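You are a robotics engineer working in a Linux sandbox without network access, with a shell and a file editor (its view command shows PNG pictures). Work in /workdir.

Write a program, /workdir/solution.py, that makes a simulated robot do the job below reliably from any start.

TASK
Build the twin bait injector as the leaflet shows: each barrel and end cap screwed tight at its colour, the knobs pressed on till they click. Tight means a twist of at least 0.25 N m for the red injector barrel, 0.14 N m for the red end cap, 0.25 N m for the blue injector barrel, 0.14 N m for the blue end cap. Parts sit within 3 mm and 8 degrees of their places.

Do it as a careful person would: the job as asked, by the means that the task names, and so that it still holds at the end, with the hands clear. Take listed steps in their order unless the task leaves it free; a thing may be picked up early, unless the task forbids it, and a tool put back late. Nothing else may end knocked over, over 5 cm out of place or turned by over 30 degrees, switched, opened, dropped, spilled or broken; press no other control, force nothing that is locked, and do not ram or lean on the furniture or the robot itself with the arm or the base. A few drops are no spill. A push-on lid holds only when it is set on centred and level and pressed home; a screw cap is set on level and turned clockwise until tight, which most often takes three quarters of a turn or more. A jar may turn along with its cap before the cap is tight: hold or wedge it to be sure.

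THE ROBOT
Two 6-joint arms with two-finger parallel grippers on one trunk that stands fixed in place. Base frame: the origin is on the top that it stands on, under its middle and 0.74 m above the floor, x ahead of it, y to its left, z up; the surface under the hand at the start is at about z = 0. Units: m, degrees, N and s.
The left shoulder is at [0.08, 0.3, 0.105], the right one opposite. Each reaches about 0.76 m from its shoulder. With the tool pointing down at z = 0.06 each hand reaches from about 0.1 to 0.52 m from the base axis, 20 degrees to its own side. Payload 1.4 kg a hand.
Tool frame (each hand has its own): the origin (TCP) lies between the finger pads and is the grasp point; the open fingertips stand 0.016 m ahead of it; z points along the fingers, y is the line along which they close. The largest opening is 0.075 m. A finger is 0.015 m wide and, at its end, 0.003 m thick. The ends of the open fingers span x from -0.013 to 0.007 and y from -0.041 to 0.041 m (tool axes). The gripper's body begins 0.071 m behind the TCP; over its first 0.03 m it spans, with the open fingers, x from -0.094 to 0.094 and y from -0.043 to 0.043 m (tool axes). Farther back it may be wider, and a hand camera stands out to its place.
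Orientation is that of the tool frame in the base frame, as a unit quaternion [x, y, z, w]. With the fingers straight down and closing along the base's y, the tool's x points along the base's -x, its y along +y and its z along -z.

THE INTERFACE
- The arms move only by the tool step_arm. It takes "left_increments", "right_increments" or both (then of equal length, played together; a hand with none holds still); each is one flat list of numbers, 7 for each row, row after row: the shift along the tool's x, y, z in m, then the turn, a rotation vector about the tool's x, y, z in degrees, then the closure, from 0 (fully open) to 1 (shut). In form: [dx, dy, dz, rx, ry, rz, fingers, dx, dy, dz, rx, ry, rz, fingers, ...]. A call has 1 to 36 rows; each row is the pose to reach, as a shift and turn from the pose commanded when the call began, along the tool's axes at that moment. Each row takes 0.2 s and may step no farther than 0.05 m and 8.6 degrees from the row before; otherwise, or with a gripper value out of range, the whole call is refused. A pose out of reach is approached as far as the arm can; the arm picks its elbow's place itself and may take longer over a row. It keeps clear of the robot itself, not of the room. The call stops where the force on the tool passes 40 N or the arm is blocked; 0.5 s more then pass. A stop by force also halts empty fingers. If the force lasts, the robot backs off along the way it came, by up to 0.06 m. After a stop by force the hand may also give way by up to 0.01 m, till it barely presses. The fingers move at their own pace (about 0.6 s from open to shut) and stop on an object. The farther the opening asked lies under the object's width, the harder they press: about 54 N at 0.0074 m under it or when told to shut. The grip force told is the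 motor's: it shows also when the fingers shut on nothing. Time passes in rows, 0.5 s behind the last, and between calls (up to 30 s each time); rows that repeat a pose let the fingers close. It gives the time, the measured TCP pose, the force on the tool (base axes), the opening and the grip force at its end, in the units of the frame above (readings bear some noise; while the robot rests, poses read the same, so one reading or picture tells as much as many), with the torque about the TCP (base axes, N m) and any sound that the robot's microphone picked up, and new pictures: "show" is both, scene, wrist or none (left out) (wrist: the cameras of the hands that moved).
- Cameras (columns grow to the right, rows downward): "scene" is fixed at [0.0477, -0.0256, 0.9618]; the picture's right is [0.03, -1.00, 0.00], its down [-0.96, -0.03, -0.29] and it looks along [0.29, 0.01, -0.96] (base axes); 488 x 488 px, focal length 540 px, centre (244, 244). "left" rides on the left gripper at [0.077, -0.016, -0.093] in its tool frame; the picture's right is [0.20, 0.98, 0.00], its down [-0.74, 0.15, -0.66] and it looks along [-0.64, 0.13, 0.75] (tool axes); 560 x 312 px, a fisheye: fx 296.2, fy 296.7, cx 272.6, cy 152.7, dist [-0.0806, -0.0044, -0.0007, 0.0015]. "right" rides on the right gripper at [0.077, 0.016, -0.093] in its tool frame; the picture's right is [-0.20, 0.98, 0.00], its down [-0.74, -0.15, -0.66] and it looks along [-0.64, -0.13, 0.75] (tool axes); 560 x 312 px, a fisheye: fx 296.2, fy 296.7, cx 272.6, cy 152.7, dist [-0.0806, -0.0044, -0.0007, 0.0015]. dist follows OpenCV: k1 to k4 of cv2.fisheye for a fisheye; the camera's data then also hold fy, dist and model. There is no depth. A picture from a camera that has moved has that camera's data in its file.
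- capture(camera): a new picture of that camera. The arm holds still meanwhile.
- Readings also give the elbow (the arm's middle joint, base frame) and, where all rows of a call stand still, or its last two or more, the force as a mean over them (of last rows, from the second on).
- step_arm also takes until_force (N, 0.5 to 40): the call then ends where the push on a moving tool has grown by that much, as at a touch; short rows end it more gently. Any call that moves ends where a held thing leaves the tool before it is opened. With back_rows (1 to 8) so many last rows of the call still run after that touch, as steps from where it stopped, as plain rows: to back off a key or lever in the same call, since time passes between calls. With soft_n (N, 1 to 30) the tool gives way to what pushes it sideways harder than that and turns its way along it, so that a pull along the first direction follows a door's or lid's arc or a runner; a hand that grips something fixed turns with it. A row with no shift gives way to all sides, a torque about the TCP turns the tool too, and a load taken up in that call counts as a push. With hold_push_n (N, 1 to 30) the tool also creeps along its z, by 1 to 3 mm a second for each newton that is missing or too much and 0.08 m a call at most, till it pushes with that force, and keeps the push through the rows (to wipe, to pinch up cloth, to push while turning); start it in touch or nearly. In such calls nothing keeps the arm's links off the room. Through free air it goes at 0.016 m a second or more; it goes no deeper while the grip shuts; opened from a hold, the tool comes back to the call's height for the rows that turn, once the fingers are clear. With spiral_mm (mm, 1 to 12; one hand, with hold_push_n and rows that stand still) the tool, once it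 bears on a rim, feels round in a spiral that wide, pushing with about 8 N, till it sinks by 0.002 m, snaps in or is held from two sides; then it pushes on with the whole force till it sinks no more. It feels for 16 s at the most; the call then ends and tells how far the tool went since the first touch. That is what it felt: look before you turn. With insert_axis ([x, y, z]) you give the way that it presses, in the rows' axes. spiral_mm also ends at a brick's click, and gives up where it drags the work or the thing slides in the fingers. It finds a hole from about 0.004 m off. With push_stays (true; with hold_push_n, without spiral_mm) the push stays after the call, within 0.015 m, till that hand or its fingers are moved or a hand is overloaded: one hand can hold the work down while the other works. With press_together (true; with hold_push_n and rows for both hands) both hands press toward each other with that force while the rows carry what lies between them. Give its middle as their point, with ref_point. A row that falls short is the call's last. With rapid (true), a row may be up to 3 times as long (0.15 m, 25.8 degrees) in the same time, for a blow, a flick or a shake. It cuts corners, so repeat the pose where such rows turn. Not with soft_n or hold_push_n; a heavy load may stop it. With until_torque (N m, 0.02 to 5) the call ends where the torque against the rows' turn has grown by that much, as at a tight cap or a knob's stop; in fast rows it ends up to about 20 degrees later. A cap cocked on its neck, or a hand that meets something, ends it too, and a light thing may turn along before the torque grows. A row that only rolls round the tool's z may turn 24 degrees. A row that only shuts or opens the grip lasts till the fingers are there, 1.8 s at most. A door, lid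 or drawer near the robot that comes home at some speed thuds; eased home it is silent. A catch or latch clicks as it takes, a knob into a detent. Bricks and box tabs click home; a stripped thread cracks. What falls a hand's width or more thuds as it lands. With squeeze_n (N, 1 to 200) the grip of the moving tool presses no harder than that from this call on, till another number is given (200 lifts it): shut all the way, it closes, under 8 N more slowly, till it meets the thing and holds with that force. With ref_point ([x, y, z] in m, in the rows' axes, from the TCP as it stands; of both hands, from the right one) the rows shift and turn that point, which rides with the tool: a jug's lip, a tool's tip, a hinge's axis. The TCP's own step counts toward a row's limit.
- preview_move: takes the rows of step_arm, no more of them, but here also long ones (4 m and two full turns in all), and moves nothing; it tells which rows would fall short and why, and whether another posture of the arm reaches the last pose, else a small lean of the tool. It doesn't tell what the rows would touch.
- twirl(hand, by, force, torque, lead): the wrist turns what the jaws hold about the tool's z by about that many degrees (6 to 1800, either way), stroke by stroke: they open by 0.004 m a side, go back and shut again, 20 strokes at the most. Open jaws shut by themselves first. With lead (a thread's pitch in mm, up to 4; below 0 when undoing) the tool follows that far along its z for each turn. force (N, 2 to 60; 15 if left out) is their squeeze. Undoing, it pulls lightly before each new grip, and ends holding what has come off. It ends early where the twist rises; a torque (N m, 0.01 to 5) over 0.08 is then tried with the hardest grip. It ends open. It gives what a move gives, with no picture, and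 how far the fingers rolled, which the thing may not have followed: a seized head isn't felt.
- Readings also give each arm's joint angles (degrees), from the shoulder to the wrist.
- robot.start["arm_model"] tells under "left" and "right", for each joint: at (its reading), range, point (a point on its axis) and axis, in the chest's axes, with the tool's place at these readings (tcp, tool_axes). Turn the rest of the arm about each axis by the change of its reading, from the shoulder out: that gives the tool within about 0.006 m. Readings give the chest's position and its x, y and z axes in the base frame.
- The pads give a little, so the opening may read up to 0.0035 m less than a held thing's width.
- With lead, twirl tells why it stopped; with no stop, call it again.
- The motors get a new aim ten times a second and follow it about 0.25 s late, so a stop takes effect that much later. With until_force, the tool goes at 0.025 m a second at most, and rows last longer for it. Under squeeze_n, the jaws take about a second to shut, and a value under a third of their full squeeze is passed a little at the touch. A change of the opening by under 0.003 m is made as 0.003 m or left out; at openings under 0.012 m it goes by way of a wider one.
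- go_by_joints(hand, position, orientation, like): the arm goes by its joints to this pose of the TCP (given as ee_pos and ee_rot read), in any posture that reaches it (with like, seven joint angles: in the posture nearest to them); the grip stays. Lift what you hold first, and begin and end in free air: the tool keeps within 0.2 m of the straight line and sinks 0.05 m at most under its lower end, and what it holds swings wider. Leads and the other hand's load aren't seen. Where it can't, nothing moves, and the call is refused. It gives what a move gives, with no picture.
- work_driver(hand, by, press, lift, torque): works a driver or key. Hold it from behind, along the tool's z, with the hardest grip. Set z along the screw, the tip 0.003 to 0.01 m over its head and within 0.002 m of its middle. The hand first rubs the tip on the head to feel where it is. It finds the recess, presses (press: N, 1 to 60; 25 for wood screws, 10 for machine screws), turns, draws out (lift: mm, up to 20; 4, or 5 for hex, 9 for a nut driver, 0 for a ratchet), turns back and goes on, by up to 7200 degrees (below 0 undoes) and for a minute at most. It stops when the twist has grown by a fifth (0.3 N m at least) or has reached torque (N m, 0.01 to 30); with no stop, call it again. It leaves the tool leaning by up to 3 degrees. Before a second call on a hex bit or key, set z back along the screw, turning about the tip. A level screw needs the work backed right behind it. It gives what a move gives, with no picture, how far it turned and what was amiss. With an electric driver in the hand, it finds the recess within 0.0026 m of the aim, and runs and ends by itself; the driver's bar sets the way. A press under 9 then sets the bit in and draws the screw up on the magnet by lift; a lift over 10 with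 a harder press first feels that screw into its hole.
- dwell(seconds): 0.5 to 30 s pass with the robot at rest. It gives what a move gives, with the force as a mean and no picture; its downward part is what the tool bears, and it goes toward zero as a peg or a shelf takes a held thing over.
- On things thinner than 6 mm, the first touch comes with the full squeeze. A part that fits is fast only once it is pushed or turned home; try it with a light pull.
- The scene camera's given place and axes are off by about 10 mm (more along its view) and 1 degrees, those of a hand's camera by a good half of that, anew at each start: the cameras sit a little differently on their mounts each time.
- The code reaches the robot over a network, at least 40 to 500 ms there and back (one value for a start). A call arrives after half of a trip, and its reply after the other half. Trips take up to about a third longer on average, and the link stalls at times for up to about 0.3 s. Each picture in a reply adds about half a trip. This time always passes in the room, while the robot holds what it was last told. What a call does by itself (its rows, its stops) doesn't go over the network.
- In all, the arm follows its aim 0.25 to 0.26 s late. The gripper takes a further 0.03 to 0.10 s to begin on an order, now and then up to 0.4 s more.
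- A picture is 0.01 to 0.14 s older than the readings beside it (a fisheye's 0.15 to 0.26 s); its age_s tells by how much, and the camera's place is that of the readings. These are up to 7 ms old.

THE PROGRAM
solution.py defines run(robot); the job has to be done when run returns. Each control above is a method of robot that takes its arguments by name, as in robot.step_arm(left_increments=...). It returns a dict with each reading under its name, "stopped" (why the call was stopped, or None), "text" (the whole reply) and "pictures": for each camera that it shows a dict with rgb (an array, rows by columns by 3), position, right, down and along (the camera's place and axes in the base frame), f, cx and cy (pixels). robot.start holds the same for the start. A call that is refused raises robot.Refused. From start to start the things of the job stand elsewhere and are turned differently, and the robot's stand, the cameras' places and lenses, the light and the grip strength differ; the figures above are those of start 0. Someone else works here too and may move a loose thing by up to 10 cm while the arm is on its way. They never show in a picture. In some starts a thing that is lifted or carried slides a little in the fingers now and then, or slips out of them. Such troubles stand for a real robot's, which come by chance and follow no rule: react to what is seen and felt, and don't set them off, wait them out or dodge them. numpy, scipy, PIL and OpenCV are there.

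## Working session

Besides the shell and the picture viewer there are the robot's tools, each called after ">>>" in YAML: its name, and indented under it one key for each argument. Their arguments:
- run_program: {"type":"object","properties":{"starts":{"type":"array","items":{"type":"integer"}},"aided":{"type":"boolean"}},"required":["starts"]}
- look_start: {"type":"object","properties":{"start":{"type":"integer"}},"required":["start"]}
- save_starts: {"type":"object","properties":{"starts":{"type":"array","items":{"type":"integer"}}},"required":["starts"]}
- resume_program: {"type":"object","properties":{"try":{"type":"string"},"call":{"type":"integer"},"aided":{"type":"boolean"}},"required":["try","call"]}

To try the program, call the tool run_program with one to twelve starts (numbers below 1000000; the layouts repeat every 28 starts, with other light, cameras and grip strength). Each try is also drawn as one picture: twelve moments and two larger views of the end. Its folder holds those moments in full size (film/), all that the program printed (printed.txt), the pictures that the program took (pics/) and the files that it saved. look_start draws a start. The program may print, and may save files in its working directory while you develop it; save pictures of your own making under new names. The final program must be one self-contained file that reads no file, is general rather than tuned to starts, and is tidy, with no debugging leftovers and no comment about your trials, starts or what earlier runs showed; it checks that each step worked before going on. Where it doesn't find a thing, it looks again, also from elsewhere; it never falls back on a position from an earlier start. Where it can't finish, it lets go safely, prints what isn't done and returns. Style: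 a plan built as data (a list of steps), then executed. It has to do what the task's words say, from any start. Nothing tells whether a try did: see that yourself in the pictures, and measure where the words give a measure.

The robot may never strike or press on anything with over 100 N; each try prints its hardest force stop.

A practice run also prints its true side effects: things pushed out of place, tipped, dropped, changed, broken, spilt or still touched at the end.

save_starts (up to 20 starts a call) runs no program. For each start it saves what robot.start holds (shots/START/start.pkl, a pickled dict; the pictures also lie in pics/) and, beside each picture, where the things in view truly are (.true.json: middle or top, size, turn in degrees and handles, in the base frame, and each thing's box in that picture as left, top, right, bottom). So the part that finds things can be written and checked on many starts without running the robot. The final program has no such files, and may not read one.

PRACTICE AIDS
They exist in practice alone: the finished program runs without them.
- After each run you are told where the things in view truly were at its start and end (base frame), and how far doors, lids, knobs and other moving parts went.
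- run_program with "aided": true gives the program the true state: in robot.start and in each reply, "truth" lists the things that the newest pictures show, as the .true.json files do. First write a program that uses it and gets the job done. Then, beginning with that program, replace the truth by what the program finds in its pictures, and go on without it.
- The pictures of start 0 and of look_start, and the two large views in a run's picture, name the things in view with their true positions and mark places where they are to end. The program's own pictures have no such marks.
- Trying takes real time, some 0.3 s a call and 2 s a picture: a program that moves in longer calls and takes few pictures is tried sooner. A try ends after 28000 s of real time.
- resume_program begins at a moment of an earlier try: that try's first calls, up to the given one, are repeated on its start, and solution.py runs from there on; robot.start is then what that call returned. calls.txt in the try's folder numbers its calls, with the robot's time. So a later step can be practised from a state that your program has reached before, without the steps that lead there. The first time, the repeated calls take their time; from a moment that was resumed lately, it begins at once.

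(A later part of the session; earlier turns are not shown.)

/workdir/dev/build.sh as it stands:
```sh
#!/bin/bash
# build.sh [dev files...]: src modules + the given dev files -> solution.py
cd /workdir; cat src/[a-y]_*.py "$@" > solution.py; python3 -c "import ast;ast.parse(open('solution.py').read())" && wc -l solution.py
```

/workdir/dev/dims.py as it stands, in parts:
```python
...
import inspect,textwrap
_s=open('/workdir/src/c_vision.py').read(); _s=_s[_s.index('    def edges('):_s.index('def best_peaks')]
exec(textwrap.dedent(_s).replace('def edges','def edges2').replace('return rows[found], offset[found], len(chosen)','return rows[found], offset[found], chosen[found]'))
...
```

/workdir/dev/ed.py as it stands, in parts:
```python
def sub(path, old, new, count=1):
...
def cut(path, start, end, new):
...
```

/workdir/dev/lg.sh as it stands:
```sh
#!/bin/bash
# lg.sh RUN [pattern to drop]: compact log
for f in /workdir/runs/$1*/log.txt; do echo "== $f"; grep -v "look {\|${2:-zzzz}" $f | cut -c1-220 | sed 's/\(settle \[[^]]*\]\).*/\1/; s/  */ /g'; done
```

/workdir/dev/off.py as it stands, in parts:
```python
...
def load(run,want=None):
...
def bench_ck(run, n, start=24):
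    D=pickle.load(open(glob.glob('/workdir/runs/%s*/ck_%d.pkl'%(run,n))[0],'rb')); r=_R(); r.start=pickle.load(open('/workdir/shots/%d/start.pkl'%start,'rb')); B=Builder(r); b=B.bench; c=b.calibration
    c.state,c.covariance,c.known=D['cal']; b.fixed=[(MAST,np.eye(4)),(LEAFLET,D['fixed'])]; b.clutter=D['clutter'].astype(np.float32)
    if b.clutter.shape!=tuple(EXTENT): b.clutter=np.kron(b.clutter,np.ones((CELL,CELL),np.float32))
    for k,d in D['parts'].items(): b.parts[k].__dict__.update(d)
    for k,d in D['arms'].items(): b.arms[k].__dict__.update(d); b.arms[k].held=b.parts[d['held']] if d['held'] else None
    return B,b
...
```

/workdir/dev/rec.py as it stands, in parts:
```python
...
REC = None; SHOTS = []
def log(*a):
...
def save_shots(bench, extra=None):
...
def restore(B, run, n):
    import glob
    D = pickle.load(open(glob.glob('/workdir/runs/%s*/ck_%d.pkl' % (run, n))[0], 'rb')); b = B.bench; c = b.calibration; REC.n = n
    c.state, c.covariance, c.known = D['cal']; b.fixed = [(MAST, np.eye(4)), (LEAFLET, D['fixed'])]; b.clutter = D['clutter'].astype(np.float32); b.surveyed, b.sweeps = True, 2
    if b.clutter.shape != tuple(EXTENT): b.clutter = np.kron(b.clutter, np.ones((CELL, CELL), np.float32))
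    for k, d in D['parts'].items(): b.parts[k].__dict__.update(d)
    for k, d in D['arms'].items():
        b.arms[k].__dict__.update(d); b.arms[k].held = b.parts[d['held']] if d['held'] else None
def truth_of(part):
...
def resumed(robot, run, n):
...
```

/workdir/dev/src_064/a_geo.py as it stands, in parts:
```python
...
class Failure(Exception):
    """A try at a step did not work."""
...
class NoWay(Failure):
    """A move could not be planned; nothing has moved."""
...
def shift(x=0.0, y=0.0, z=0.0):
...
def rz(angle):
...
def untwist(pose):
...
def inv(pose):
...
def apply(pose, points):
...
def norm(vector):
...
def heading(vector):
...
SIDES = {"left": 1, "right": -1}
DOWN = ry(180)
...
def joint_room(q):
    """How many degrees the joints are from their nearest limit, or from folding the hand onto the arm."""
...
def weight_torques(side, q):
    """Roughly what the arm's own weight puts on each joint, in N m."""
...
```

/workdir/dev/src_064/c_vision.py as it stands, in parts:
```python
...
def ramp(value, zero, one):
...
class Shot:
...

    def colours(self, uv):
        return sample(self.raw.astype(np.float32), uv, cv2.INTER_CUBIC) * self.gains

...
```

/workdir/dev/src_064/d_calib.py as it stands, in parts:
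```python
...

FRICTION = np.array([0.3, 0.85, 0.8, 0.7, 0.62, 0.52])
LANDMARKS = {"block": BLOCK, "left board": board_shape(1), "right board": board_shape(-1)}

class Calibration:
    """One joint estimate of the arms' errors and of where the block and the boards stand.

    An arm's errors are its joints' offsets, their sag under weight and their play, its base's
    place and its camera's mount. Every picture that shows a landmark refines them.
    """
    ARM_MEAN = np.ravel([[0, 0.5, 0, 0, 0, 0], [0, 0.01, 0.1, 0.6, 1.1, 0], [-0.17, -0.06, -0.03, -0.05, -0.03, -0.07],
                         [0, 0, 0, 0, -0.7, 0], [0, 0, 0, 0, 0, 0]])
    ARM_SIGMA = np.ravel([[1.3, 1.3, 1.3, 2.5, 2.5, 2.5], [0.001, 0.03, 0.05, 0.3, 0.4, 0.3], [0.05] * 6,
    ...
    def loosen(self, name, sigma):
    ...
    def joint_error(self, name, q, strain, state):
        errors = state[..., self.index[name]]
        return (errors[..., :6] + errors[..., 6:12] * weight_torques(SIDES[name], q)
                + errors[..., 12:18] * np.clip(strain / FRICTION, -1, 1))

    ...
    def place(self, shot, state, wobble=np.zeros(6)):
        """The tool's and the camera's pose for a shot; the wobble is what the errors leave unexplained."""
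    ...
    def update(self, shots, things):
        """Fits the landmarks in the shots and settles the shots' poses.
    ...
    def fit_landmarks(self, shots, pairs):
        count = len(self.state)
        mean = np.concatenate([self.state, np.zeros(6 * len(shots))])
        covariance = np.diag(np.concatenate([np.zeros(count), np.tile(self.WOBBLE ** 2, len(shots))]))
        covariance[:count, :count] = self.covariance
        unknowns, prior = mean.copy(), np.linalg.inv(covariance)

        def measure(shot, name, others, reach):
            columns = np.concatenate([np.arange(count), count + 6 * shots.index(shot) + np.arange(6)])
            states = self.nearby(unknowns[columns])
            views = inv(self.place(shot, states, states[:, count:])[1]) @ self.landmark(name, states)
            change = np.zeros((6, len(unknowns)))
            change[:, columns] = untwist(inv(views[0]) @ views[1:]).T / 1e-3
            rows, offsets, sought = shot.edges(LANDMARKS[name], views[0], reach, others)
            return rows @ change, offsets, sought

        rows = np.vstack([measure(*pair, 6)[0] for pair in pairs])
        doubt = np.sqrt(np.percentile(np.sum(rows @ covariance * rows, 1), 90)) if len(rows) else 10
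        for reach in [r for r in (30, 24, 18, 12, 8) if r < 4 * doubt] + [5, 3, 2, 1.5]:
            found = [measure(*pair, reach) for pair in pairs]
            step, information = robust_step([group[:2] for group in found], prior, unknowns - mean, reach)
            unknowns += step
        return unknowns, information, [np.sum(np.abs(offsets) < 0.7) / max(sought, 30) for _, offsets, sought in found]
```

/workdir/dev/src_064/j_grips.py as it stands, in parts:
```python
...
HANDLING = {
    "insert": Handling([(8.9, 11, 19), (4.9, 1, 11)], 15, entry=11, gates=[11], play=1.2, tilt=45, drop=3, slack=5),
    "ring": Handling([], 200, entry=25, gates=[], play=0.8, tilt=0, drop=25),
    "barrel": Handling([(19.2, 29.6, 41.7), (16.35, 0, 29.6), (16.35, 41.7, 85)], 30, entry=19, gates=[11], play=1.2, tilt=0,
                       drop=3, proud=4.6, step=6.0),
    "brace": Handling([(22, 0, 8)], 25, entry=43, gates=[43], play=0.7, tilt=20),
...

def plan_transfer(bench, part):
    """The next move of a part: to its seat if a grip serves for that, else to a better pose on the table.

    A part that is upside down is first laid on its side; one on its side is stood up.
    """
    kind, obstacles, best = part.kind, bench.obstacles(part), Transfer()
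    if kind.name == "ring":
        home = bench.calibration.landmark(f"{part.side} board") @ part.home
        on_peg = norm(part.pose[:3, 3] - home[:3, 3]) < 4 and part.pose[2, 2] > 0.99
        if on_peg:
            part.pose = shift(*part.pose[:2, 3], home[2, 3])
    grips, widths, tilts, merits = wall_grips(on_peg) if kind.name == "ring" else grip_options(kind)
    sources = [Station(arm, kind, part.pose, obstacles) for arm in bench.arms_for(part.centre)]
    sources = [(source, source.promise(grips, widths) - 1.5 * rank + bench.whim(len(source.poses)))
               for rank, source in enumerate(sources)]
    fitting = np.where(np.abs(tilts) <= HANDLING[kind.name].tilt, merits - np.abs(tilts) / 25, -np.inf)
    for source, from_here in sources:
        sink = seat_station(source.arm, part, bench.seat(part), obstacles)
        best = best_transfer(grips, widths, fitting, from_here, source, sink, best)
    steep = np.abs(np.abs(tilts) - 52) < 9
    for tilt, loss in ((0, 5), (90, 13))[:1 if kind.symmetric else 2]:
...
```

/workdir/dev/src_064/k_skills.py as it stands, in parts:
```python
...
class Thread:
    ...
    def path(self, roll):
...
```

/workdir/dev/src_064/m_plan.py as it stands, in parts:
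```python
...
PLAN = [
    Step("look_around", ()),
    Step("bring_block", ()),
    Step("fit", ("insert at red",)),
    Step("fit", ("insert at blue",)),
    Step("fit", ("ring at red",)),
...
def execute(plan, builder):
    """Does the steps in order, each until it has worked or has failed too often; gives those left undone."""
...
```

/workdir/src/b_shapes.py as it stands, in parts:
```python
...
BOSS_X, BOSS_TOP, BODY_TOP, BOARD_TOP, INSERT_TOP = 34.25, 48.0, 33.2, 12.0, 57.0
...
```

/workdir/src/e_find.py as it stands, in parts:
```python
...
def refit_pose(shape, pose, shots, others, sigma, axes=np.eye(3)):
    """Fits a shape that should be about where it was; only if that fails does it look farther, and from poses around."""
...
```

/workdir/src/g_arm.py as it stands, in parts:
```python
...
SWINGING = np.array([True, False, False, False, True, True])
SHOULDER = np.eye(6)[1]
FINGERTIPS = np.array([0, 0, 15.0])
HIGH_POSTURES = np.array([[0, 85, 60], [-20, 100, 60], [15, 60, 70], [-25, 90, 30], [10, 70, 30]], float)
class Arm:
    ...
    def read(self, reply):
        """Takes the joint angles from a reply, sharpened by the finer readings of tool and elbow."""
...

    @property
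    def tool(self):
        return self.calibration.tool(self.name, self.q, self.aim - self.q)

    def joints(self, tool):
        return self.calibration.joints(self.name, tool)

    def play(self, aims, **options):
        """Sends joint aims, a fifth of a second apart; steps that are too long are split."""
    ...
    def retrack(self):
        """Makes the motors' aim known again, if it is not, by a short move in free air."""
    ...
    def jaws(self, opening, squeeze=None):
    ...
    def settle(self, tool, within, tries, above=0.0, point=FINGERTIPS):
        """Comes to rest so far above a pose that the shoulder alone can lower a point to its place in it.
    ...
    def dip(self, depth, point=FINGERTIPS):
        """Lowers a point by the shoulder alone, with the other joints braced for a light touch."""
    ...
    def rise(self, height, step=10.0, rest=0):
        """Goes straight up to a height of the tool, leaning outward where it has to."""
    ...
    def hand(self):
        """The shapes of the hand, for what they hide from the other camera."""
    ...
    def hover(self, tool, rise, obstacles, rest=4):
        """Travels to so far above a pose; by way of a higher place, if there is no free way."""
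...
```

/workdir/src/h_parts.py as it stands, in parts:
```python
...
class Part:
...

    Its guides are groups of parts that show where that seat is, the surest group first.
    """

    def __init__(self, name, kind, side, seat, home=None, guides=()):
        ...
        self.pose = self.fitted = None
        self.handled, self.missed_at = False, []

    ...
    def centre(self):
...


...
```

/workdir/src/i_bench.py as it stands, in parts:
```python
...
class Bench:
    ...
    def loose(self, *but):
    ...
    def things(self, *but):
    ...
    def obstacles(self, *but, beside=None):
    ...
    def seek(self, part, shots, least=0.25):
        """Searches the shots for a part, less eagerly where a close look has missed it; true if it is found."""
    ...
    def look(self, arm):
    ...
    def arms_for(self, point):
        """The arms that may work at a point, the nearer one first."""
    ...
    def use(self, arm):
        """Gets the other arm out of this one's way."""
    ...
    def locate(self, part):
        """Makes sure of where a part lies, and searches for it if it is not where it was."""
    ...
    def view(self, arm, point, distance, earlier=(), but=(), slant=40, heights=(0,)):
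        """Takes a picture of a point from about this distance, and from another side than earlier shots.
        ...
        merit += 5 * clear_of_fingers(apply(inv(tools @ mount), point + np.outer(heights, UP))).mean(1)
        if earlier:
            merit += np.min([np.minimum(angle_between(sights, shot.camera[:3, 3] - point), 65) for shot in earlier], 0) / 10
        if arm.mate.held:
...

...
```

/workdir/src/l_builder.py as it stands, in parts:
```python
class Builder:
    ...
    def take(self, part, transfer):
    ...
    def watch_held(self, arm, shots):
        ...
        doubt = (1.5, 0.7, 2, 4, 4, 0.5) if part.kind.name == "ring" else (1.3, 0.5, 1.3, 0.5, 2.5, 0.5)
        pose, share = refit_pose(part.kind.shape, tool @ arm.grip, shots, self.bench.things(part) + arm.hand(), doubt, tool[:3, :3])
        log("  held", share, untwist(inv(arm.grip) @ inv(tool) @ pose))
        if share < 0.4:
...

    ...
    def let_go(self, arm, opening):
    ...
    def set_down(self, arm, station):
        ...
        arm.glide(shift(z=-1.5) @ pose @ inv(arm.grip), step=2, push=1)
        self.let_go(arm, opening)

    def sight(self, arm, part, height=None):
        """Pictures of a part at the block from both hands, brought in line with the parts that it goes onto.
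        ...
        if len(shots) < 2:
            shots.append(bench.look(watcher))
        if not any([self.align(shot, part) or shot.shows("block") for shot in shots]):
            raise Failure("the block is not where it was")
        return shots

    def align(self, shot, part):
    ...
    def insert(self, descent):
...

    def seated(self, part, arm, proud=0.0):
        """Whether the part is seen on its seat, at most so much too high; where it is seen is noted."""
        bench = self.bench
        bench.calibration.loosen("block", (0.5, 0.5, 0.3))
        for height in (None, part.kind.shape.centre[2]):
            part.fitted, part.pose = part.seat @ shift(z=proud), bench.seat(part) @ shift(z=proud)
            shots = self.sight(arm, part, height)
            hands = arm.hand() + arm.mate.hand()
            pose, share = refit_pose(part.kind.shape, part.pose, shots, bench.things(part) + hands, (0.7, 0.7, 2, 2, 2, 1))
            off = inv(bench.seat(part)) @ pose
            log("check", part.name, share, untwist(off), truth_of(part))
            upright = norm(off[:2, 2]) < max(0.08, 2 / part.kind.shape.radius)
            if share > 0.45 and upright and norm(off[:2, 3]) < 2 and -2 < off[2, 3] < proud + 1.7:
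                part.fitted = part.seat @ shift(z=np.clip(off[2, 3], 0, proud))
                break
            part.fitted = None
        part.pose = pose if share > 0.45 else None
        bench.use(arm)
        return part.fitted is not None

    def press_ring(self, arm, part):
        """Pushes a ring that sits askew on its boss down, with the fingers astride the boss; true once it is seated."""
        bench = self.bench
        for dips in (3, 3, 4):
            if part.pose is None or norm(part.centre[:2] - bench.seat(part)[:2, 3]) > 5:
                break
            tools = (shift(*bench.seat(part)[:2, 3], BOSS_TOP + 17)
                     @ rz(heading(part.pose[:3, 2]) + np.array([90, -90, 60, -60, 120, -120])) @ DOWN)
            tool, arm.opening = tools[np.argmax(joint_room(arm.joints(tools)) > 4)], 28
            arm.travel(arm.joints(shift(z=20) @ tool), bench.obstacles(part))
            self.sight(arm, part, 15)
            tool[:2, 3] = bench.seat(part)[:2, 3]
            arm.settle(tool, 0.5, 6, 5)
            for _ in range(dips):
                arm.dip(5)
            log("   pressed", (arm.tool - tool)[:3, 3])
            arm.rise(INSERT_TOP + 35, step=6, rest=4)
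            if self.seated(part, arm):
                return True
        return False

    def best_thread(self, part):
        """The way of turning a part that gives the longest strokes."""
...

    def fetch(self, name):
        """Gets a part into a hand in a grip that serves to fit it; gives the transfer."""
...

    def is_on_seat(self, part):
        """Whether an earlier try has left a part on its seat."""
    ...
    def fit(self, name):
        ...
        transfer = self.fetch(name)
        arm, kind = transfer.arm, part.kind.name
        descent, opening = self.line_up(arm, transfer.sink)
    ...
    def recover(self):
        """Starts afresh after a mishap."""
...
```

View /workdir/v/a.png

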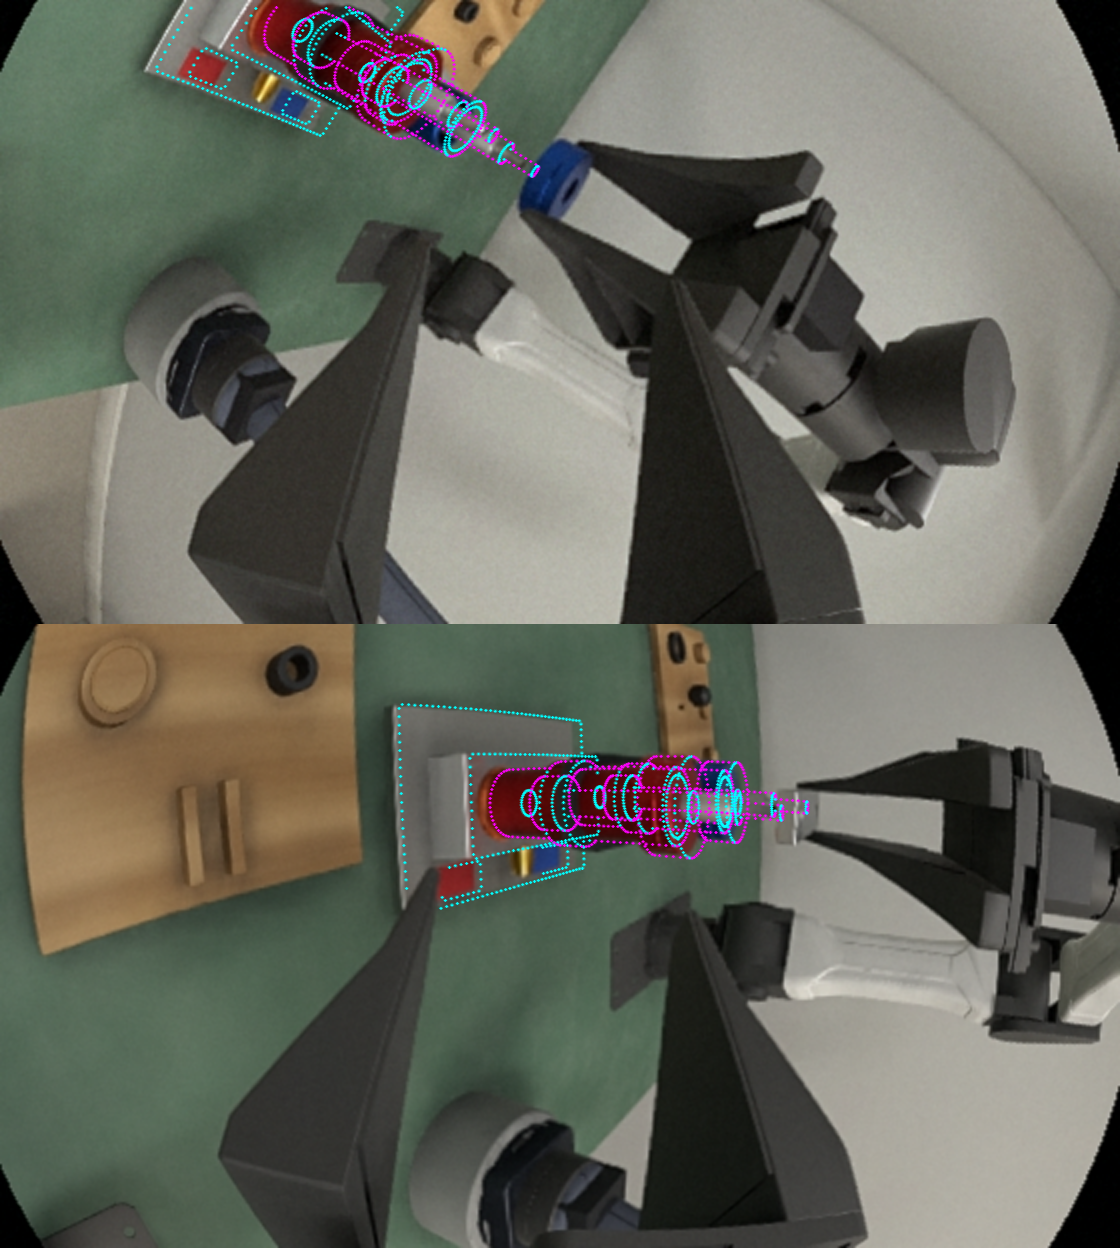

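```bash
cd /workdir; cat > /tmp/t.py <<'EOF'
import pickle,glob,re,numpy as np
np.set_printoptions(precision=0,suppress=True,linewidth=200)
rows=[]
for d in sorted(glob.glob('runs/064*')):
    D=pickle.load(open(d+'/shots.pkl','rb')); Q={s['n']:s for s in D['shots']}; step=''
    for l in open(d+'/log.txt'):
        if 'STEP' in l: step=' '.join(l.split()[4:])
        m=re.match(r"\s*(\d+).*look (\{.*\})",l)
        if m:
            sh=eval(m.group(2)); n=int(m.group(1))
            if 'block' in sh and n in Q: rows.append((d[-2:],n,step,Q[n]['name'],Q[n]['q'],sh,Q[n]['camera'][:3,3]))
print(len(rows))
q=np.array([r[4] for r in rows]); s=np.array([r[5]['block'] for r in rows])
for lo,hi in ((-100,-60),(-60,-45),(-45,-30),(-30,-10),(-10,20),(20,100)):
    k=(q[:,1]>=lo)&(q[:,1]<hi); print('shoulder',lo,hi,k.sum(),(s[k]<0.56).sum(),(s[k]<0.75).sum())
for lo,hi in ((0,60),(60,100),(100,120),(120,135),(135,150),(150,180)):
    k=(q[:,2]>=lo)&(q[:,2]<hi); print('elbow',lo,hi,k.sum(),(s[k]<0.56).sum(),(s[k]<0.75).sum())
last=None
for r in rows:
    if r[5]['block']<0.56:
        if last is None or np.abs(r[4]-last).max()>3: print(r[0],r[1],r[2],r[3][0],r[4],r[5],r[6])
        last=r[4]
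EOF
python3 /tmp/t.py | cut -c1-190 | head -70
```

```text
1530
shoulder -100 -60 34 12 21
shoulder -60 -45 22 8 9
shoulder -45 -30 70 1 16
shoulder -30 -10 127 8 21
shoulder -10 20 1102 3 55
shoulder 20 100 175 0 4
elbow 0 60 8 0 2
elbow 60 100 740 0 26
elbow 100 120 486 2 22
elbow 120 135 202 11 37
elbow 135 150 64 12 26
elbow 150 180 30 7 13
56 843 fit link l [ -64.  -59.  135.   62.    3. -112.] {'block': 0.47} [232. 229. 283.]
58 71 fit insert at red l [-48.  -3. 120.  45.  13.  26.] {'block': 0.46, 'left board': 0.99} [146. 128. 123.]
58 810 fit link l [ -83.  -71.  161.   28.   18. -108.] {'block': 0.45, 'left board': 0.64} [220. 212. 211.]
58 825 fit link l [ -77.  -50.  140.   48.    9. -107.] {'block': 0.54, 'left board': 0.62} [231. 187. 246.]
59 98 fit insert at red l [-61. -19. 136.  27.   1.   2.] {'block': 0.52, 'right board': 0.91} [136. 135. 104.]
59 121 fit insert at red l [-60. -28. 142.  20.   0.   2.] {'block': 0.54, 'right board': 0.94} [135. 136. 100.]
59 611 fit red cap r [ 65. -54. 128.  69.  -2. 114.] {'block': 0.48} [ 226. -218.  314.]
61 326 fit red barrel l [-31. -17. 146.   2. -10.  -1.] {'block': 0.52, 'right board': 0.96} [222. 177.  54.]
61 761 fit blue cap l [-67. -69. 132.  56.   2. -72.] {'block': 0.48} [195. 281. 254.]
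69 77 fit insert at red r [ 60. -26. 149.  -3.  10.   2.] {'block': 0.53, 'left board': 0.67} [ 141. -138.   76.]
69 82 fit insert at red r [ 61. -20. 143.   3.   8.   3.] {'block': 0.28, 'left board': 0.7} [ 147. -130.   83.]
69 91 fit insert at red r [ 61. -22. 141.   7.   9.   3.] {'block': 0.35, 'left board': 0.8} [ 145. -130.  100.]
69 887 fit knob at blue r [ 30. -20. 147.   6.   0.  -2.] {'block': 0.54, 'left board': 0.9} [ 199. -207.   69.]
75 199 fit insert at blue l [-19.  17. 107.  68. -37. -25.] {'block': 0.55, 'right board': 0.9} [225. 222. 140.]
75 337 fit red barrel l [-32. -32. 156.   0.   4.  -0.] {'block': 0.5, 'right board': 0.86} [194. 194.  54.]
81 1059 fit knob at blue l [-44.  -1. 133.   4.   2.   2.] {'block': 0.45, 'right board': 0.98} [222. 112.  57.]
82 184 fit ring at blue l [ -77.  -60.  158.   37.   10. -109.] {'block': 0.46} [228. 197. 167.]
```

```bash
cd /workdir; cat > /tmp/t.py <<'EOF'
exec(open('/workdir/dev/off.py').read())
import re
for d in sorted(glob.glob('/workdir/runs/064*')):
    run=d.split('/')[-1]
    cks=sorted(int(re.findall(r'\d+',f.split('/')[-1])[0]) for f in glob.glob(d+'/ck_*.pkl'))
    D=pickle.load(open(d+'/shots.pkl','rb')); want=[]; last=None
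    for s in D['shots']:
        if s['q'][1]<-33 and s['n']>cks[1] and (last is None or np.abs(s['q']-last).max()>3): want.append(s['n']); last=s['q']
    if not want: continue
    _,S,_=load(run,lambda k:k in want[:7])
    for s in S:
        B,b=bench_ck(run,max(c for c in cks if c<s.n)); c=b.calibration
        i=c.index[s.name][:6]; before=c.state[i].copy(); c.covariance[i,i]+=np.array([0.5,1.0,0.5,0.3,0.3,0.3])**2
        c.update([s],b.loose())
        if s.shares.get('block',0)>0.6: print(run[-2:],s.n,s.name[0],s.q.round(),'wt',weight_torques(SIDES[s.name],s.q)[1:4].round(1),'st',s.strain[1].round(1),'d',(c.state[i]-before).round(2),round(s.shares['block'],2))
EOF
python3 /tmp/t.py | sort -t'[' -k3 -n | cut -c1-150 | head -60
```

```text
65 542 r [ 48. -79. 143.  58.  12.  85.] wt [-2.9  4.8  1.3] st -0.5 d [-0.52 -1.22 -0.04  0.04 -0.23  0.06] 0.97
65 645 r [ 47. -71. 132.  61.  13.  86.] wt [-2.7  4.6  1.3] st -0.5 d [ 0.07 -1.16  0.08  0.2   0.11 -0.17] 0.93
61 1073 l [-68. -69. 133.  56.   3. -72.] wt [-2.4  4.8  1.3] st -0.6 d [-0.06 -0.34 -0.43 -0.26 -0.02 -0.01] 0.9
61 761 l [-67. -69. 132.  56.   2. -72.] wt [-2.4  4.8  1.3] st -0.5 d [-0.06 -0.61 -0.35 -0.27  0.08 -0.25] 0.92
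65 162 r [ 12. -60. 128.  84.  29. 100.] wt [-2.3  4.4  0.7] st -1.0 d [ 0.09 -0.92 -0.16  0.18  0.02 -0.01] 0.9
58 230 r [ 33. -58. 127.  73.  15.  82.] wt [-2.   4.7  0.9] st -0.6 d [-0.11 -0.57 -0.13 -0.08 -0.11  0.07] 0.85
75 80 r [ 77. -74. 152.  39. -14.  94.] wt [-2.   5.5  1.3] st -0.4 d [-0.06 -0.52 -0.01 -0.16  0.06 -0.29] 0.89
75 564 r [ 70. -68. 144.  41.  -9.  77.] wt [-1.8  5.4  1.3] st 0.1 d [ 0.01 -0.35 -0.06  0.14  0.04 -0.07] 0.96
56 149 r [ 77. -72. 161.  32. -14.  93.] wt [-1.7  5.7  1.3] st 0.4 d [-0.25 -0.83 -0.02  0.03 -0.06  0.06] 0.79
59 230 l [-78. -70. 158.  36.  16. -90.] wt [-1.7  5.6  1.2] st -0.5 d [-0.06 -0.42 -0.22  0.2  -0.1   0.22] 0.76
56 843 l [ -64.  -59.  135.   62.    3. -112.] wt [-1.6  5.   1. ] st -0.5 d [-0.02 -0.19 -0.5  -0.11  0.06 -0.05] 0.86
58 810 l [ -83.  -71.  161.   28.   18. -108.] wt [-1.6  5.7  1.3] st -0.5 d [-0.1  -0.92 -0.19  0.21 -0.11  0.56] 0.84
59 611 r [ 65. -54. 128.  69.  -2. 114.] wt [-1.4  4.9  0.9] st -0.6 d [ 0.38 -0.63 -0.46 -0.05  0.47 -0.42] 0.85
72 204 l [-74. -67. 161.  27.  13. -92.] wt [-1.4  5.8  1.3] st -0.3 d [ 0.09 -0.8   0.06  0.23 -0.01  0.05] 0.78
82 184 l [ -77.  -60.  158.   37.   10. -109.] wt [-1.1  5.6  1.1] st -0.3 d [-0.11 -1.45  0.13 -0.06 -0.26  0.4 ] 0.64
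59 161 l [-39. -50. 148.  57. -29.  78.] wt [-0.8  5.2  0.6] st 0.0 d [ 0.21 -0.95  0.05  0.17 -0.24  0.24] 0.86
69 198 l [-85. -57. 157.  21.  21. -87.] wt [-0.7  5.8  1.3] st -0.2 d [ 0.13 -0.19 -0.08 -0.03 -0.02  0.21] 0.84
58 825 l [ -77.  -50.  140.   48.    9. -107.] wt [-0.5  5.4  1. ] st 0.3 d [-0.14 -0.76 -0.15  0.26 -0.28  0.4 ] 0.85
69 909 l [ -74.  -46.  124.   61.    8. -109.] wt [-0.5  5.1  1. ] st -0.6 d [ 0.16 -0.18 -0.17  0.11  0.02  0.13] 0.96
81 718 l [ 30. -40. 136.  83. -59. 110.] wt [-0.4  4.6  0. ] st -0.3 d [-0.06 -0.14  0.18 -0.05 -0.14  0.03] 0.84
58 271 l [-85. -47. 163.   1.  20. -87.] wt [0.1 5.8 1.3] st -0.7 d [-0.15 -0.5   0.18  0.03 -0.07  0.28] 0.85
58 929 l [-99. -40. 138.  61.  11.  57.] wt [0.1 5.1 0.5] st -0.5 d [-0.04 -0.52  0.34 -0.07 -0.25  0.15] 0.85
56 1572 l [-26. -36. 100.  59. -29. -73.] wt [0.2 4.7 1.2] st -0.7 d [ 0.13  0.24 -0.22 -0.16  0.01 -0.03] 0.75
58 478 r [-25. -35. 126.  80.  57. 100.] wt [0.2 4.7 0.2] st -0.2 d [-0.29  0.01  0.13  0.03  0.   -0.07] 0.95
72 333 l [-27. -38. 147.  52. -35.  45.] wt [0.2 5.  0.5] st -0.4 d [ 0.05  0.32 -0.01  0.01 -0.03  0.04] 0.93
65 109 l [ 15. -34. 126.  79. -37. -68.] wt [0.3 4.7 0.2] st -0.3 d [-0.23 -0.05  0.15 -0.24  0.04  0.  ] 0.84
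81 196 l [ 19. -34. 126.  78. -39. -78.] wt [0.3 4.7 0.2] st -0.6 d [ 0.01  0.28 -0.15 -0.01 -0.13 -0.06] 0.84
72 154 r [ 31. -35. 153.  38.  33. -45.] wt [0.5 5.  0.6] st -1.0 d [-0.08  0.66 -0.06 -0.09  0.2  -0.13] 0.97
59 100 r [ 38. -36. 158.  15.  45. 111.] wt [0.7 5.3 0.9] st -0.1 d [-0.25  0.    0.16 -0.08  0.09 -0.02] 0.86
56 1453 l [ -21.  -33.  123.   57.  -54. -108.] wt [0.9 5.1 0.7] st -0.5 d [-0.01  0.66 -0.13 -0.1  -0.1   0.03] 0.85
61 1018 r [ 29. -33. 124.  51.  49.  98.] wt [1.  5.3 0.8] st -0.2 d [-0.11  0.01 -0.14 -0.02  0.02 -0.05] 1.0
61 561 r [ 29. -34. 134.  42.  49.  98.] wt [1.  5.4 0.8] st -0.7 d [ 0.04  0.4  -0.17 -0.08  0.06 -0.04] 1.0
61 640 r [ 29. -33. 124.  51.  49.  98.] wt [1.  5.3 0.8] st -0.3 d [-0.    0.06 -0.02 -0.02  0.04  0.03] 0.95
82 197 l [-78. -35. 141.  31.  11. -48.] wt [1.1 5.6 1. ] st 0.4 d [-0.22 -0.41  0.19 -0.36 -0.15  0.32] 0.74
58 677 l [-35. -33. 125.  39. -47. -96.] wt [1.3 5.5 1. ] st -0.3 d [ 0.12  0.56 -0.31 -0.08 -0.12  0.13] 0.8
82 792 r [ 62. -33. 138.  37.  -1. -21.] wt [1.3 5.5 0.9] st -0.4 d [-0.22 -0.14  0.11 -0.14  0.24  0.09] 0.86
```

```bash
cd /workdir; cat > /tmp/e.py <<'EOF'
import sys; sys.path.insert(0,'/workdir/dev')
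from ed import *
sub('d_calib.py','''class Calibration:''','''def leaning_back(torques):
    """From 0 to 1, how far an arm's weight has tipped its shoulder over to the other side of its play."""
    return ramp(torques[..., 1], 0.4, -0.6)


class Calibration:''')
sub('d_calib.py','''        errors = state[..., self.index[name]]
        return (errors[..., :6] + errors[..., 6:12] * weight_torques(SIDES[name], q)
                + errors[..., 12:18] * np.clip(strain / FRICTION, -1, 1))''','''        errors, torques = state[..., self.index[name]], weight_torques(SIDES[name], q)
        return (errors[..., :6] + errors[..., 6:12] * torques + errors[..., 12:18] * np.clip(strain / FRICTION, -1, 1)
                - 0.9 * SHOULDER * leaning_back(torques)[..., None])''')
sub('d_calib.py','''FRICTION = np''','''SHOULDER = np.eye(6)[1]
FRICTION = np''')
sub('g_arm.py','SHOULDER = np.eye(6)[1]\n','')
sub('d_calib.py','''        covariance = np.diag(np.concatenate([np.zeros(count), np.tile(self.WOBBLE ** 2, len(shots))]))
''','''        wobbles = [self.WOBBLE * (1 + 5 * leaning_back(weight_torques(SIDES[shot.name], shot.q))) for shot in shots]
        covariance = np.diag(np.concatenate([np.zeros(count), *wobbles]) ** 2)
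''')
sub('i_bench.py','''        if earlier:
            merit +=''','''        merit -= 4 * leaning_back(weight_torques(arm.side, q))
        if earlier:
            merit +=''')
sub('c_vision.py','''    def colours(self''','''    @property
    def askew(self):
        """Whether landmarks are in sight and none of them fits well."""
        return max(self.shares.values(), default=1) < 0.68

    def colours(self''')
sub('l_builder.py','''            shots.append(bench.look(watcher))
        if not any(''','''            shots.append(bench.look(watcher))
        if shots[1].askew and not shots[0].askew:
            log("  (askew)", shots[1].shares)
            shots.pop()
        if not any(''')
sub('l_builder.py','''        pose, share = refit_pose(part.kind.shape, tool @ arm.grip, shots, self.bench.things(part) + arm.hand(), doubt, tool[:3, :3])
''','''        others = self.bench.things(part) + arm.hand()
        pose, share = refit_pose(part.kind.shape, tool @ arm.grip, shots, others, doubt, tool[:3, :3])
        if share < 0.55 and len(shots) > 1:
            alone = refit_pose(part.kind.shape, tool @ arm.grip, shots[:1], others, doubt, tool[:3, :3])
            pose, share = alone if alone[1] > share + 0.1 else (pose, share)
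''')
cut('l_builder.py','    def seated(','    def best_thread(','''    def seated(self, part, arm, proud=0.0):
        """Whether the part is seen on its seat, at most so much too high; where it is seen is noted."""
        bench, seen, least, fitted = self.bench, None, 0.45, None
        bench.calibration.loosen("block", (0.5, 0.5, 0.3))
        for height in (None, part.kind.shape.centre[2]):
            part.fitted, part.pose = part.seat @ shift(z=proud), bench.seat(part) @ shift(z=proud)
            try:
                shots = self.sight(arm, part, height)
            except Failure:
                if height is None:
                    continue
                raise
            hands = arm.hand() + arm.mate.hand()
            pose, share = refit_pose(part.kind.shape, part.pose, shots, bench.things(part) + hands, (0.7, 0.7, 2, 3, 3, 1))
            off = inv(bench.seat(part)) @ pose
            log("check", part.name, share, untwist(off), truth_of(part))
            if share > least:
                seen, least = pose, max(share - 0.1, 0.45)
                upright = norm(off[:2, 2]) < max(0.08, 2 / part.kind.shape.radius)
                if upright and norm(off[:2, 3]) < 2.5 and -2 < off[2, 3] < proud + 1.7:
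                    fitted = part.seat @ shift(z=np.clip(off[2, 3], 0, proud))
                    break
        part.fitted, part.pose = fitted, seen
        bench.use(arm)
        return fitted is not None

    def press_ring(self, arm, part):
        """Pushes a ring that sits askew on its boss down, with the fingers astride the boss; true once it is seated.

        A ring that still lies over the top of the boss is first pressed level, with the fingers on that top.
        """
        bench = self.bench
        for attempt in range(3):
            if part.pose is None or norm(part.centre[:2] - bench.seat(part)[:2, 3]) > 5:
                break
            on_top = attempt > 0 or apply(part.pose, part.kind.rim)[:, 2].max() > BOSS_TOP + 3
            tools = (shift(*bench.seat(part)[:2, 3], BOSS_TOP + 17 + 3 * on_top)
                     @ rz(heading(part.pose[:3, 2]) + np.array([90, -90, 60, -60, 120, -120])) @ DOWN)
            tool, arm.opening = tools[np.argmax(joint_room(arm.joints(tools)) > 4)], 23 if on_top else 28
            arm.hover(tool, 20, bench.obstacles(part))
            self.sight(arm, part, 15)
            tool[:2, 3] = bench.seat(part)[:2, 3]
            arm.settle(tool, 0.5, 6, 5)
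            if on_top:
                for _ in range(3):
                    arm.dip(4)
                    log("   levelled", (arm.tool - tool)[:3, 3])
                arm.jaws(28.5)
            for _ in range(3):
                arm.dip(5)
                log("   pressed", (arm.tool - tool)[:3, 3])
            arm.rise(INSERT_TOP + 35, step=6, rest=4)
            if self.seated(part, arm):
                return True
        return False

''')
cut('l_builder.py','    def fetch(','    def is_on_seat(','''    def fetch(self, part, in_sight):
        """Gets a part into a hand in a grip that serves to fit it; gives the transfer."""
        for attempt in range(6):
            if attempt or not in_sight:
                self.bench.locate(part)
            try:
                transfer = plan_transfer(self.bench, part)
            except NoWay:
                self.make_room(part)
                continue
            log("plan", part.name, transfer.arm.name, transfer.merit, transfer.sink.watch, transfer.sink.pose[:3, 3], untwist(transfer.grip))
            self.take(part, transfer)
            if transfer.sink.watch:
                return transfer
            self.set_down(transfer.arm, transfer.sink)
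        raise Failure(f"the {part.name} could not be taken the right way")

    def make_room(self, part):
        """Moves the loose part that crowds this one most to a free place."""
        def crowding(other):
            rim = apply(other.pose, other.kind.rim)
            return np.max(rim[:, 2] / (norm(rim[:, :2] - part.centre[:2]) + 20))

        others = [other for other in self.bench.parts.values()
                  if other is not part and other.pose is not None and other.fitted is None and crowding(other) > 0.35]
        for other in sorted(others, key=crowding, reverse=True):
            log("make room", other.name, crowding(other))
            with suppress(NoWay):
                self.bench.locate(other)
                transfer = plan_transfer(self.bench, other, to_seat=False)
                break
        else:
            raise NoWay(f"no grip was found for the {part.name}")
        self.take(other, transfer)
        self.set_down(transfer.arm, transfer.sink)

''')
cut('l_builder.py','    def is_on_seat(','''        arm, kind = transfer''','''    def look_at_seat(self, part):
        """Looks whether an earlier try has left a part on its seat."""
        bench, seat = self.bench, self.bench.seat(part)
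        arm = bench.use(bench.arms_for(seat[:3, 3])[0])
        bench.view(arm, apply(seat, part.kind.shape.centre), 170, but=[part], heights=(0, -40))
        return self.seated(part, arm, HANDLING[part.kind.name].proud) or part.kind.name == "ring" and self.press_ring(arm, part)

    def fit(self, name):
        """Puts a part on its seat."""
        part = self.bench.parts[name]
        near_seat = part.handled and (part.pose is None or norm(part.pose[:2, 3] - self.bench.seat(part)[:2, 3]) < 8)
        if near_seat and self.look_at_seat(part):
            return
        transfer = self.fetch(part, near_seat and part.pose is not None and not self.bench.setbacks % 3 == 0)
''')
sub('j_grips.py','def plan_transfer(bench, part):','def plan_transfer(bench, part, to_seat=True):')
sub('j_grips.py','''    for source, from_here in sources:
        sink = seat_station''','''    for source, from_here in sources if to_seat else ():
        sink = seat_station''')
EOF
python3 /tmp/e.py; sed -i 's/not self.bench.setbacks % 3 == 0/self.bench.setbacks % 3 > 0/' src/l_builder.py; grep -n "def weight_torques" -A14 src/a_geo.py; cat dev/t3.py | head -30; ls runs/064_start82/ | head -30; grep -n "^19[0-9]\|^ *19[0-9]" runs/064_start82/calls.txt | cut -c1-100
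```

```text
197:def weight_torques(side, q):
198-    """Roughly what the arm's own weight puts on each joint, in N m."""
199-    frames = chain(side, q)
200-    masses = [(1, (0, 0, 132), 1.3), (2, (122, 0, 30), 1.0), (3, (0, 0, -74), 0.45), (5, (0, 0, -60), 0.9)]
201-    return sum(joint_torques(side, q, apply(frames[link], place), -9.8 * mass * UP) * (np.arange(6) <= link)
202-               for link, place, mass in masses)
exec(open('/workdir/dev/off.py').read())
B,b=bench_ck('064_start64',63); p=b.parts['insert at red']
p.pose=shift(382.34,327,20.96)@rz(-1.54)@ry(89.68)
for n,q in b.parts.items():
    if q.pose is not None and norm(q.centre-p.centre)<130: print(n,q.centre)
def T(*but):
    keep={n:b.parts[n].pose for n in but}
    for n in but: b.parts[n].pose=None
    t0=time.time()
    try: tr=plan_transfer(b,p); print(but,tr.merit,tr.sink.watch,untwist(tr.grip),tr.opening,time.time()-t0)
    except NoWay as e: print(but,e,time.time()-t0)
    for n in but: b.parts[n].pose=keep[n]
T(); T('red cap'); T('red barrel'); T('rod at red')
calls.txt
ck_120.pkl
ck_165.pkl
ck_50.pkl
ck_63.pkl
ck_93.pkl
film
film.png
log.txt
pics
printed.txt
shots.pkl
solution.py
190:190 451.8 s step_arm
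191:191 453.0 s step_arm
192:192 455.9 s step_arm
193:193 456.0 s capture
194:194 456.4 s capture
195:195 457.0 s capture
196:196 461.0 s step_arm
197:197 461.1 s capture
198:198 468.2 s step_arm
199:199 469.5 s step_arm
```

```bash
cd /workdir; cat > /tmp/e.py <<'EOF'
import sys; sys.path.insert(0,'/workdir/dev')
from ed import *
cut('l_builder.py','''        part = self.bench.parts[name]
        near_seat =''','''        arm, kind = transfer''','''        part, perched = self.bench.parts[name], False
        if part.brought:
            elsewhere = part.pose
            if self.look_at_seat(part):
                return
            perched = part.pose is not None
            part.pose = part.pose if perched else elsewhere
        transfer = self.fetch(part, perched and self.bench.setbacks % 3 > 0)
        part.brought = True
''')
sub('l_builder.py','''        self.let_go(arm, opening)

    def sight(''','''        arm.held.brought = False
        self.let_go(arm, opening)

    def sight(''')
sub('h_parts.py','self.handled, self.missed_at = False, []','self.handled, self.brought, self.missed_at = False, False, []')
sub('h_parts.py','''the surest group first.
''','''the surest group first.
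    It has been brought from when it is taken to its seat until it is set down on the table again.
''')
t=open('/workdir/dev/rec.py').read()
t=t.replace("for k, d in D['parts'].items(): b.parts[k].__dict__.update(d)","for k, d in D['parts'].items(): d.pop('guides', 0); b.parts[k].__dict__.update(d)")
open('/workdir/dev/rec.py','w').write(t)
t=open('/workdir/dev/off.py').read()
t=t.replace("for k,d in D['parts'].items(): b.parts[k].__dict__.update(d)","for k,d in D['parts'].items(): d.pop('guides',0); b.parts[k].__dict__.update(d)")
open('/workdir/dev/off.py','w').write(t)
EOF
python3 /tmp/e.py; cat > dev/x5.py <<'EOF'
def at(robot, run, ck, n):
    B, b = resumed(robot, run, ck); REC.n = n
    for a in b.arms.values(): a.aim, a.tracked, a.opening = a.q.copy(), False, a.width
    return B, b
def run(robot):
    B, b = at(robot, '064_start82', 165, 197); arm = b.arms['right']; part = b.parts['ring at blue']
    try:
        arm.retrack(); arm.mate.retrack()
        log(B.seated(part, arm)); log(B.press_ring(arm, part))
    finally: save_shots(b)
EOF
dev/build.sh dev/rec.py dev/x5.py; grep " plan ring" runs/064_start82/log.txt | cut -c1-80 | head -2
```

```text
2730 solution.py
 125   306   74 plan ring at red left 1.86 True [207.46  61.04  58.2 ] [   0.5  
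 170   400   81 plan ring at blue right 1.89 True [206.44  -7.91  58.2 ] [   0.5
```

>>> resume_program:
  try: "064_start82"
  call: 197
  aided: true

```text
start 82: the program ran to its end; ended at 514 s after 25 calls; force stops 0; side effects: none; picture: runs/065_start82/film.png
truly, at the start (base frame, m): blending block middle [0.364, 0.013, 0.024], turned -27.0 degrees; nozzle insert middle [0.374, 0.428, 0.01], turned -118.0 degrees; seal ring middle [0.32, 0.378, 0.023], turned -91.0 degrees; plunger rod middle [0.441, 0.299, 0.067], turned -91.0 degrees; barrel brace middle [0.262, 0.341, 0.024], turned -91.0 degrees; nozzle insert middle [0.317, -0.29, 0.01], turned 145.0 degrees; seal ring middle [0.321, -0.228, 0.023], turned -90.0 degrees; plunger rod middle [0.444, -0.152, 0.067], turned -90.0 degrees; link bar middle [0.264, -0.19, 0.024], turned -90.0 degrees; red injector barrel middle [0.471, 0.412, 0.03], turned 102.0 degrees; red end cap middle [0.381, 0.377, 0.02], turned -91.0 degrees; push knob middle [0.313, 0.232, 0.011], turned 92.0 degrees; blue injector barrel middle [0.397, -0.284, 0.019], turned -178.0 degrees; blue end cap middle [0.382, -0.228, 0.02], turned -90.0 degrees; push knob middle [0.379, -0.116, 0.023], turned 2.0 degrees; injector parts board middle [0.354, 0.339, 0.012], turned -91.0 degrees
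truly, at the end (base frame, m): blending block middle [0.213, 0.023, 0.024], turned -93.0 degrees; nozzle insert middle [0.214, 0.057, 0.048], turned -102.0 degrees; seal ring middle [0.214, 0.056, 0.036], turned -168.0 degrees; plunger rod middle [0.441, 0.299, 0.067], turned -91.0 degrees; barrel brace middle [0.262, 0.341, 0.024], turned -91.0 degrees; nozzle insert middle [0.211, -0.011, 0.048], turned -68.0 degrees; seal ring middle [0.211, -0.011, 0.036], turned -47.0 degrees; plunger rod middle [0.444, -0.152, 0.067], turned -90.0 degrees; link bar middle [0.264, -0.19, 0.024], turned -90.0 degrees; red injector barrel middle [0.471, 0.412, 0.03], turned 102.0 degrees; red end cap middle [0.381, 0.377, 0.02], turned -91.0 degrees; push knob middle [0.313, 0.232, 0.011], turned 92.0 degrees; blue injector barrel middle [0.397, -0.284, 0.019], turned -178.0 degrees; blue end cap middle [0.382, -0.228, 0.02], turned -90.0 degrees; push knob middle [0.379, -0.116, 0.023], turned 2.0 degrees; injector parts board middle [0.354, 0.339, 0.012], turned -91.0 degrees
```

```bash
cd /workdir; dev/lg.sh 065; python3 dev/t3.py; tail -3 runs/064_start64/log.txt | cut -c1-100; grep -n "TROUBLE\|CHECK" runs/064_start64/log.txt | cut -c1-80
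```

```text
== /workdir/runs/065_start82/log.txt
 201 463 3 check ring at blue 0.69 [ 0.8 -0.33 8.68 9.64 27.53 3.61] ('T', [210, -13, 44], 29)
 204 467 4 check ring at blue 0.75 [ 1.25 -0.16 9.27 13.59 26.24 3.72] ('T', [210, -13, 44], 29)
 205 475 6 False
 210 489 7 settle [-0.56 -0.4 0.11]
 211 492 7 settle [ 0.11 0.33 -0.49]
 212 494 7 levelled [0.06 1.14 2.52]
 213 496 7 levelled [ 0.87 2.78 -1.24]
 214 498 7 levelled [ 1.07 2.97 -2.82]
 216 501 7 pressed [ 1.79 3.91 -2.8 ]
 217 503 7 pressed [ 1.36 3.9 -2.82]
 218 505 7 pressed [ 1.39 3.95 -2.78]
 221 508 8 check ring at blue 0.71 [-0.52 0.15 0.56 2.64 -1.02 0. ] ('T', [211, -11, 36], 0)
 222 514 8 True
red barrel [430.1  351.24  54.77]
red cap [367.89 353.23  19.79]
ring at red [306.41 355.29  23.37]
rod at red [427.78 274.97  67.49]
insert at red [391.79 326.75  21.01]
() no grip was found for the insert at red 6.235275506973267
('red cap',) no grip was found for the insert at red 6.075239896774292
('red barrel',) -12.29551968436223 False [ 17.94   0.    10.69   0.   -85.     0.  ] 27.8 8.351621389389038
('rod at red',) no grip was found for the insert at red 6.003505706787109
 315   780  118   look {} [207.94  26.88 -90.38]
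 315   780  119 inspect insert at red 2 0.57 0.4 [382.29 326.78  21.3 ] 90.39 -1.0
 315   780  135 TROUBLE fit insert at red NoWay('no grip was found for the insert at red') 
2:  50    95   33 CHECKPOINT 50 look around 205
11:  63   156   35 CHECKPOINT 63 bring block 211
21:  72   180   37 TROUBLE fit insert at red Failure('the insert at red was not 
35: 127   314   53 TROUBLE fit insert at red Slip('stopped in row 7 (left hand):
42: 176   426   77 TROUBLE fit insert at red NoWay('no grip was found for the in
51: 225   556   98 TROUBLE fit insert at red NoWay('no grip was found for the in
56: 270   667  112 TROUBLE fit insert at red NoWay('no grip was found for the in
61: 315   780  135 TROUBLE fit insert at red NoWay('no grip was found for the in
```

```bash
cd /workdir; cat > /tmp/t.py <<'EOF'
exec(open('/workdir/dev/off.py').read())
import re
for run,lo,hi in (('064_start59',1046,1090),('064_start56',860,973)):
    cks=sorted(int(re.findall(r'\d+',f.split('/')[-1])[0]) for f in glob.glob('/workdir/runs/%s*/ck_*.pkl'%run))
    B,b=bench_ck(run,max(c for c in cks if c<hi)); p=b.parts['knob at blue']; print(p.pose[:3,3] if p.pose is not None else None)
    cal,S,D=load(run,lambda n:lo<n<hi)
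    k=[i for i in range(len(S)-17) if [s.name[0] for s in S[i:i+18]]==list('l'*9+'r'*9)]
    S=S[k[0]:k[0]+18]; print(S[0].n,[np.round(np.array(t['centre'])*1000) for s in S[9:12] for t in s.truth if 'knob' in t['name']][:3])
    p.pose=None; t=time.process_time(); b.seek(p,S); print(time.process_time()-t)
EOF
python3 /tmp/t.py; cat > dev/x5.py <<'EOF'
def at(robot, run, ck, n):
    B, b = resumed(robot, run, ck); REC.n = n
    for a in b.arms.values(): a.aim, a.tracked, a.opening = a.q.copy(), False, a.width
    return B, b
def run(robot):
    B, b = at(robot, '064_start64', 63, 176); b.parts['insert at red'].handled = True
    try:
        for a in b.arms.values(): a.retrack()
        B.recover(); log(execute(PLAN[2:4], B))
    finally: save_shots(b)
EOF
dev/build.sh dev/rec.py dev/x5.py
```

```text
[  96.18 -391.54   -4.18]
1051 [array([196.,  36., 168.]), array([ 345., -212.,   23.]), array([196.,  36., 168.])]
  seek knob at blue 0.4285639882903833 [ 360.52 -225.65   23.06]
6.2576094200000005
[  77.11 -385.02    9.8 ]
2730 solution.pyTraceback (most recent call last):
  File "/tmp/t.py", line 8, in <module>
    S=S[k[0]:k[0]+18]; print(S[0].n,[np.round(np.array(t['centre'])*1000) for s in S[9:12] for t in s.truth if 'knob' in t['name']][:3])
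        ~^^^
IndexError: list index out of range
```

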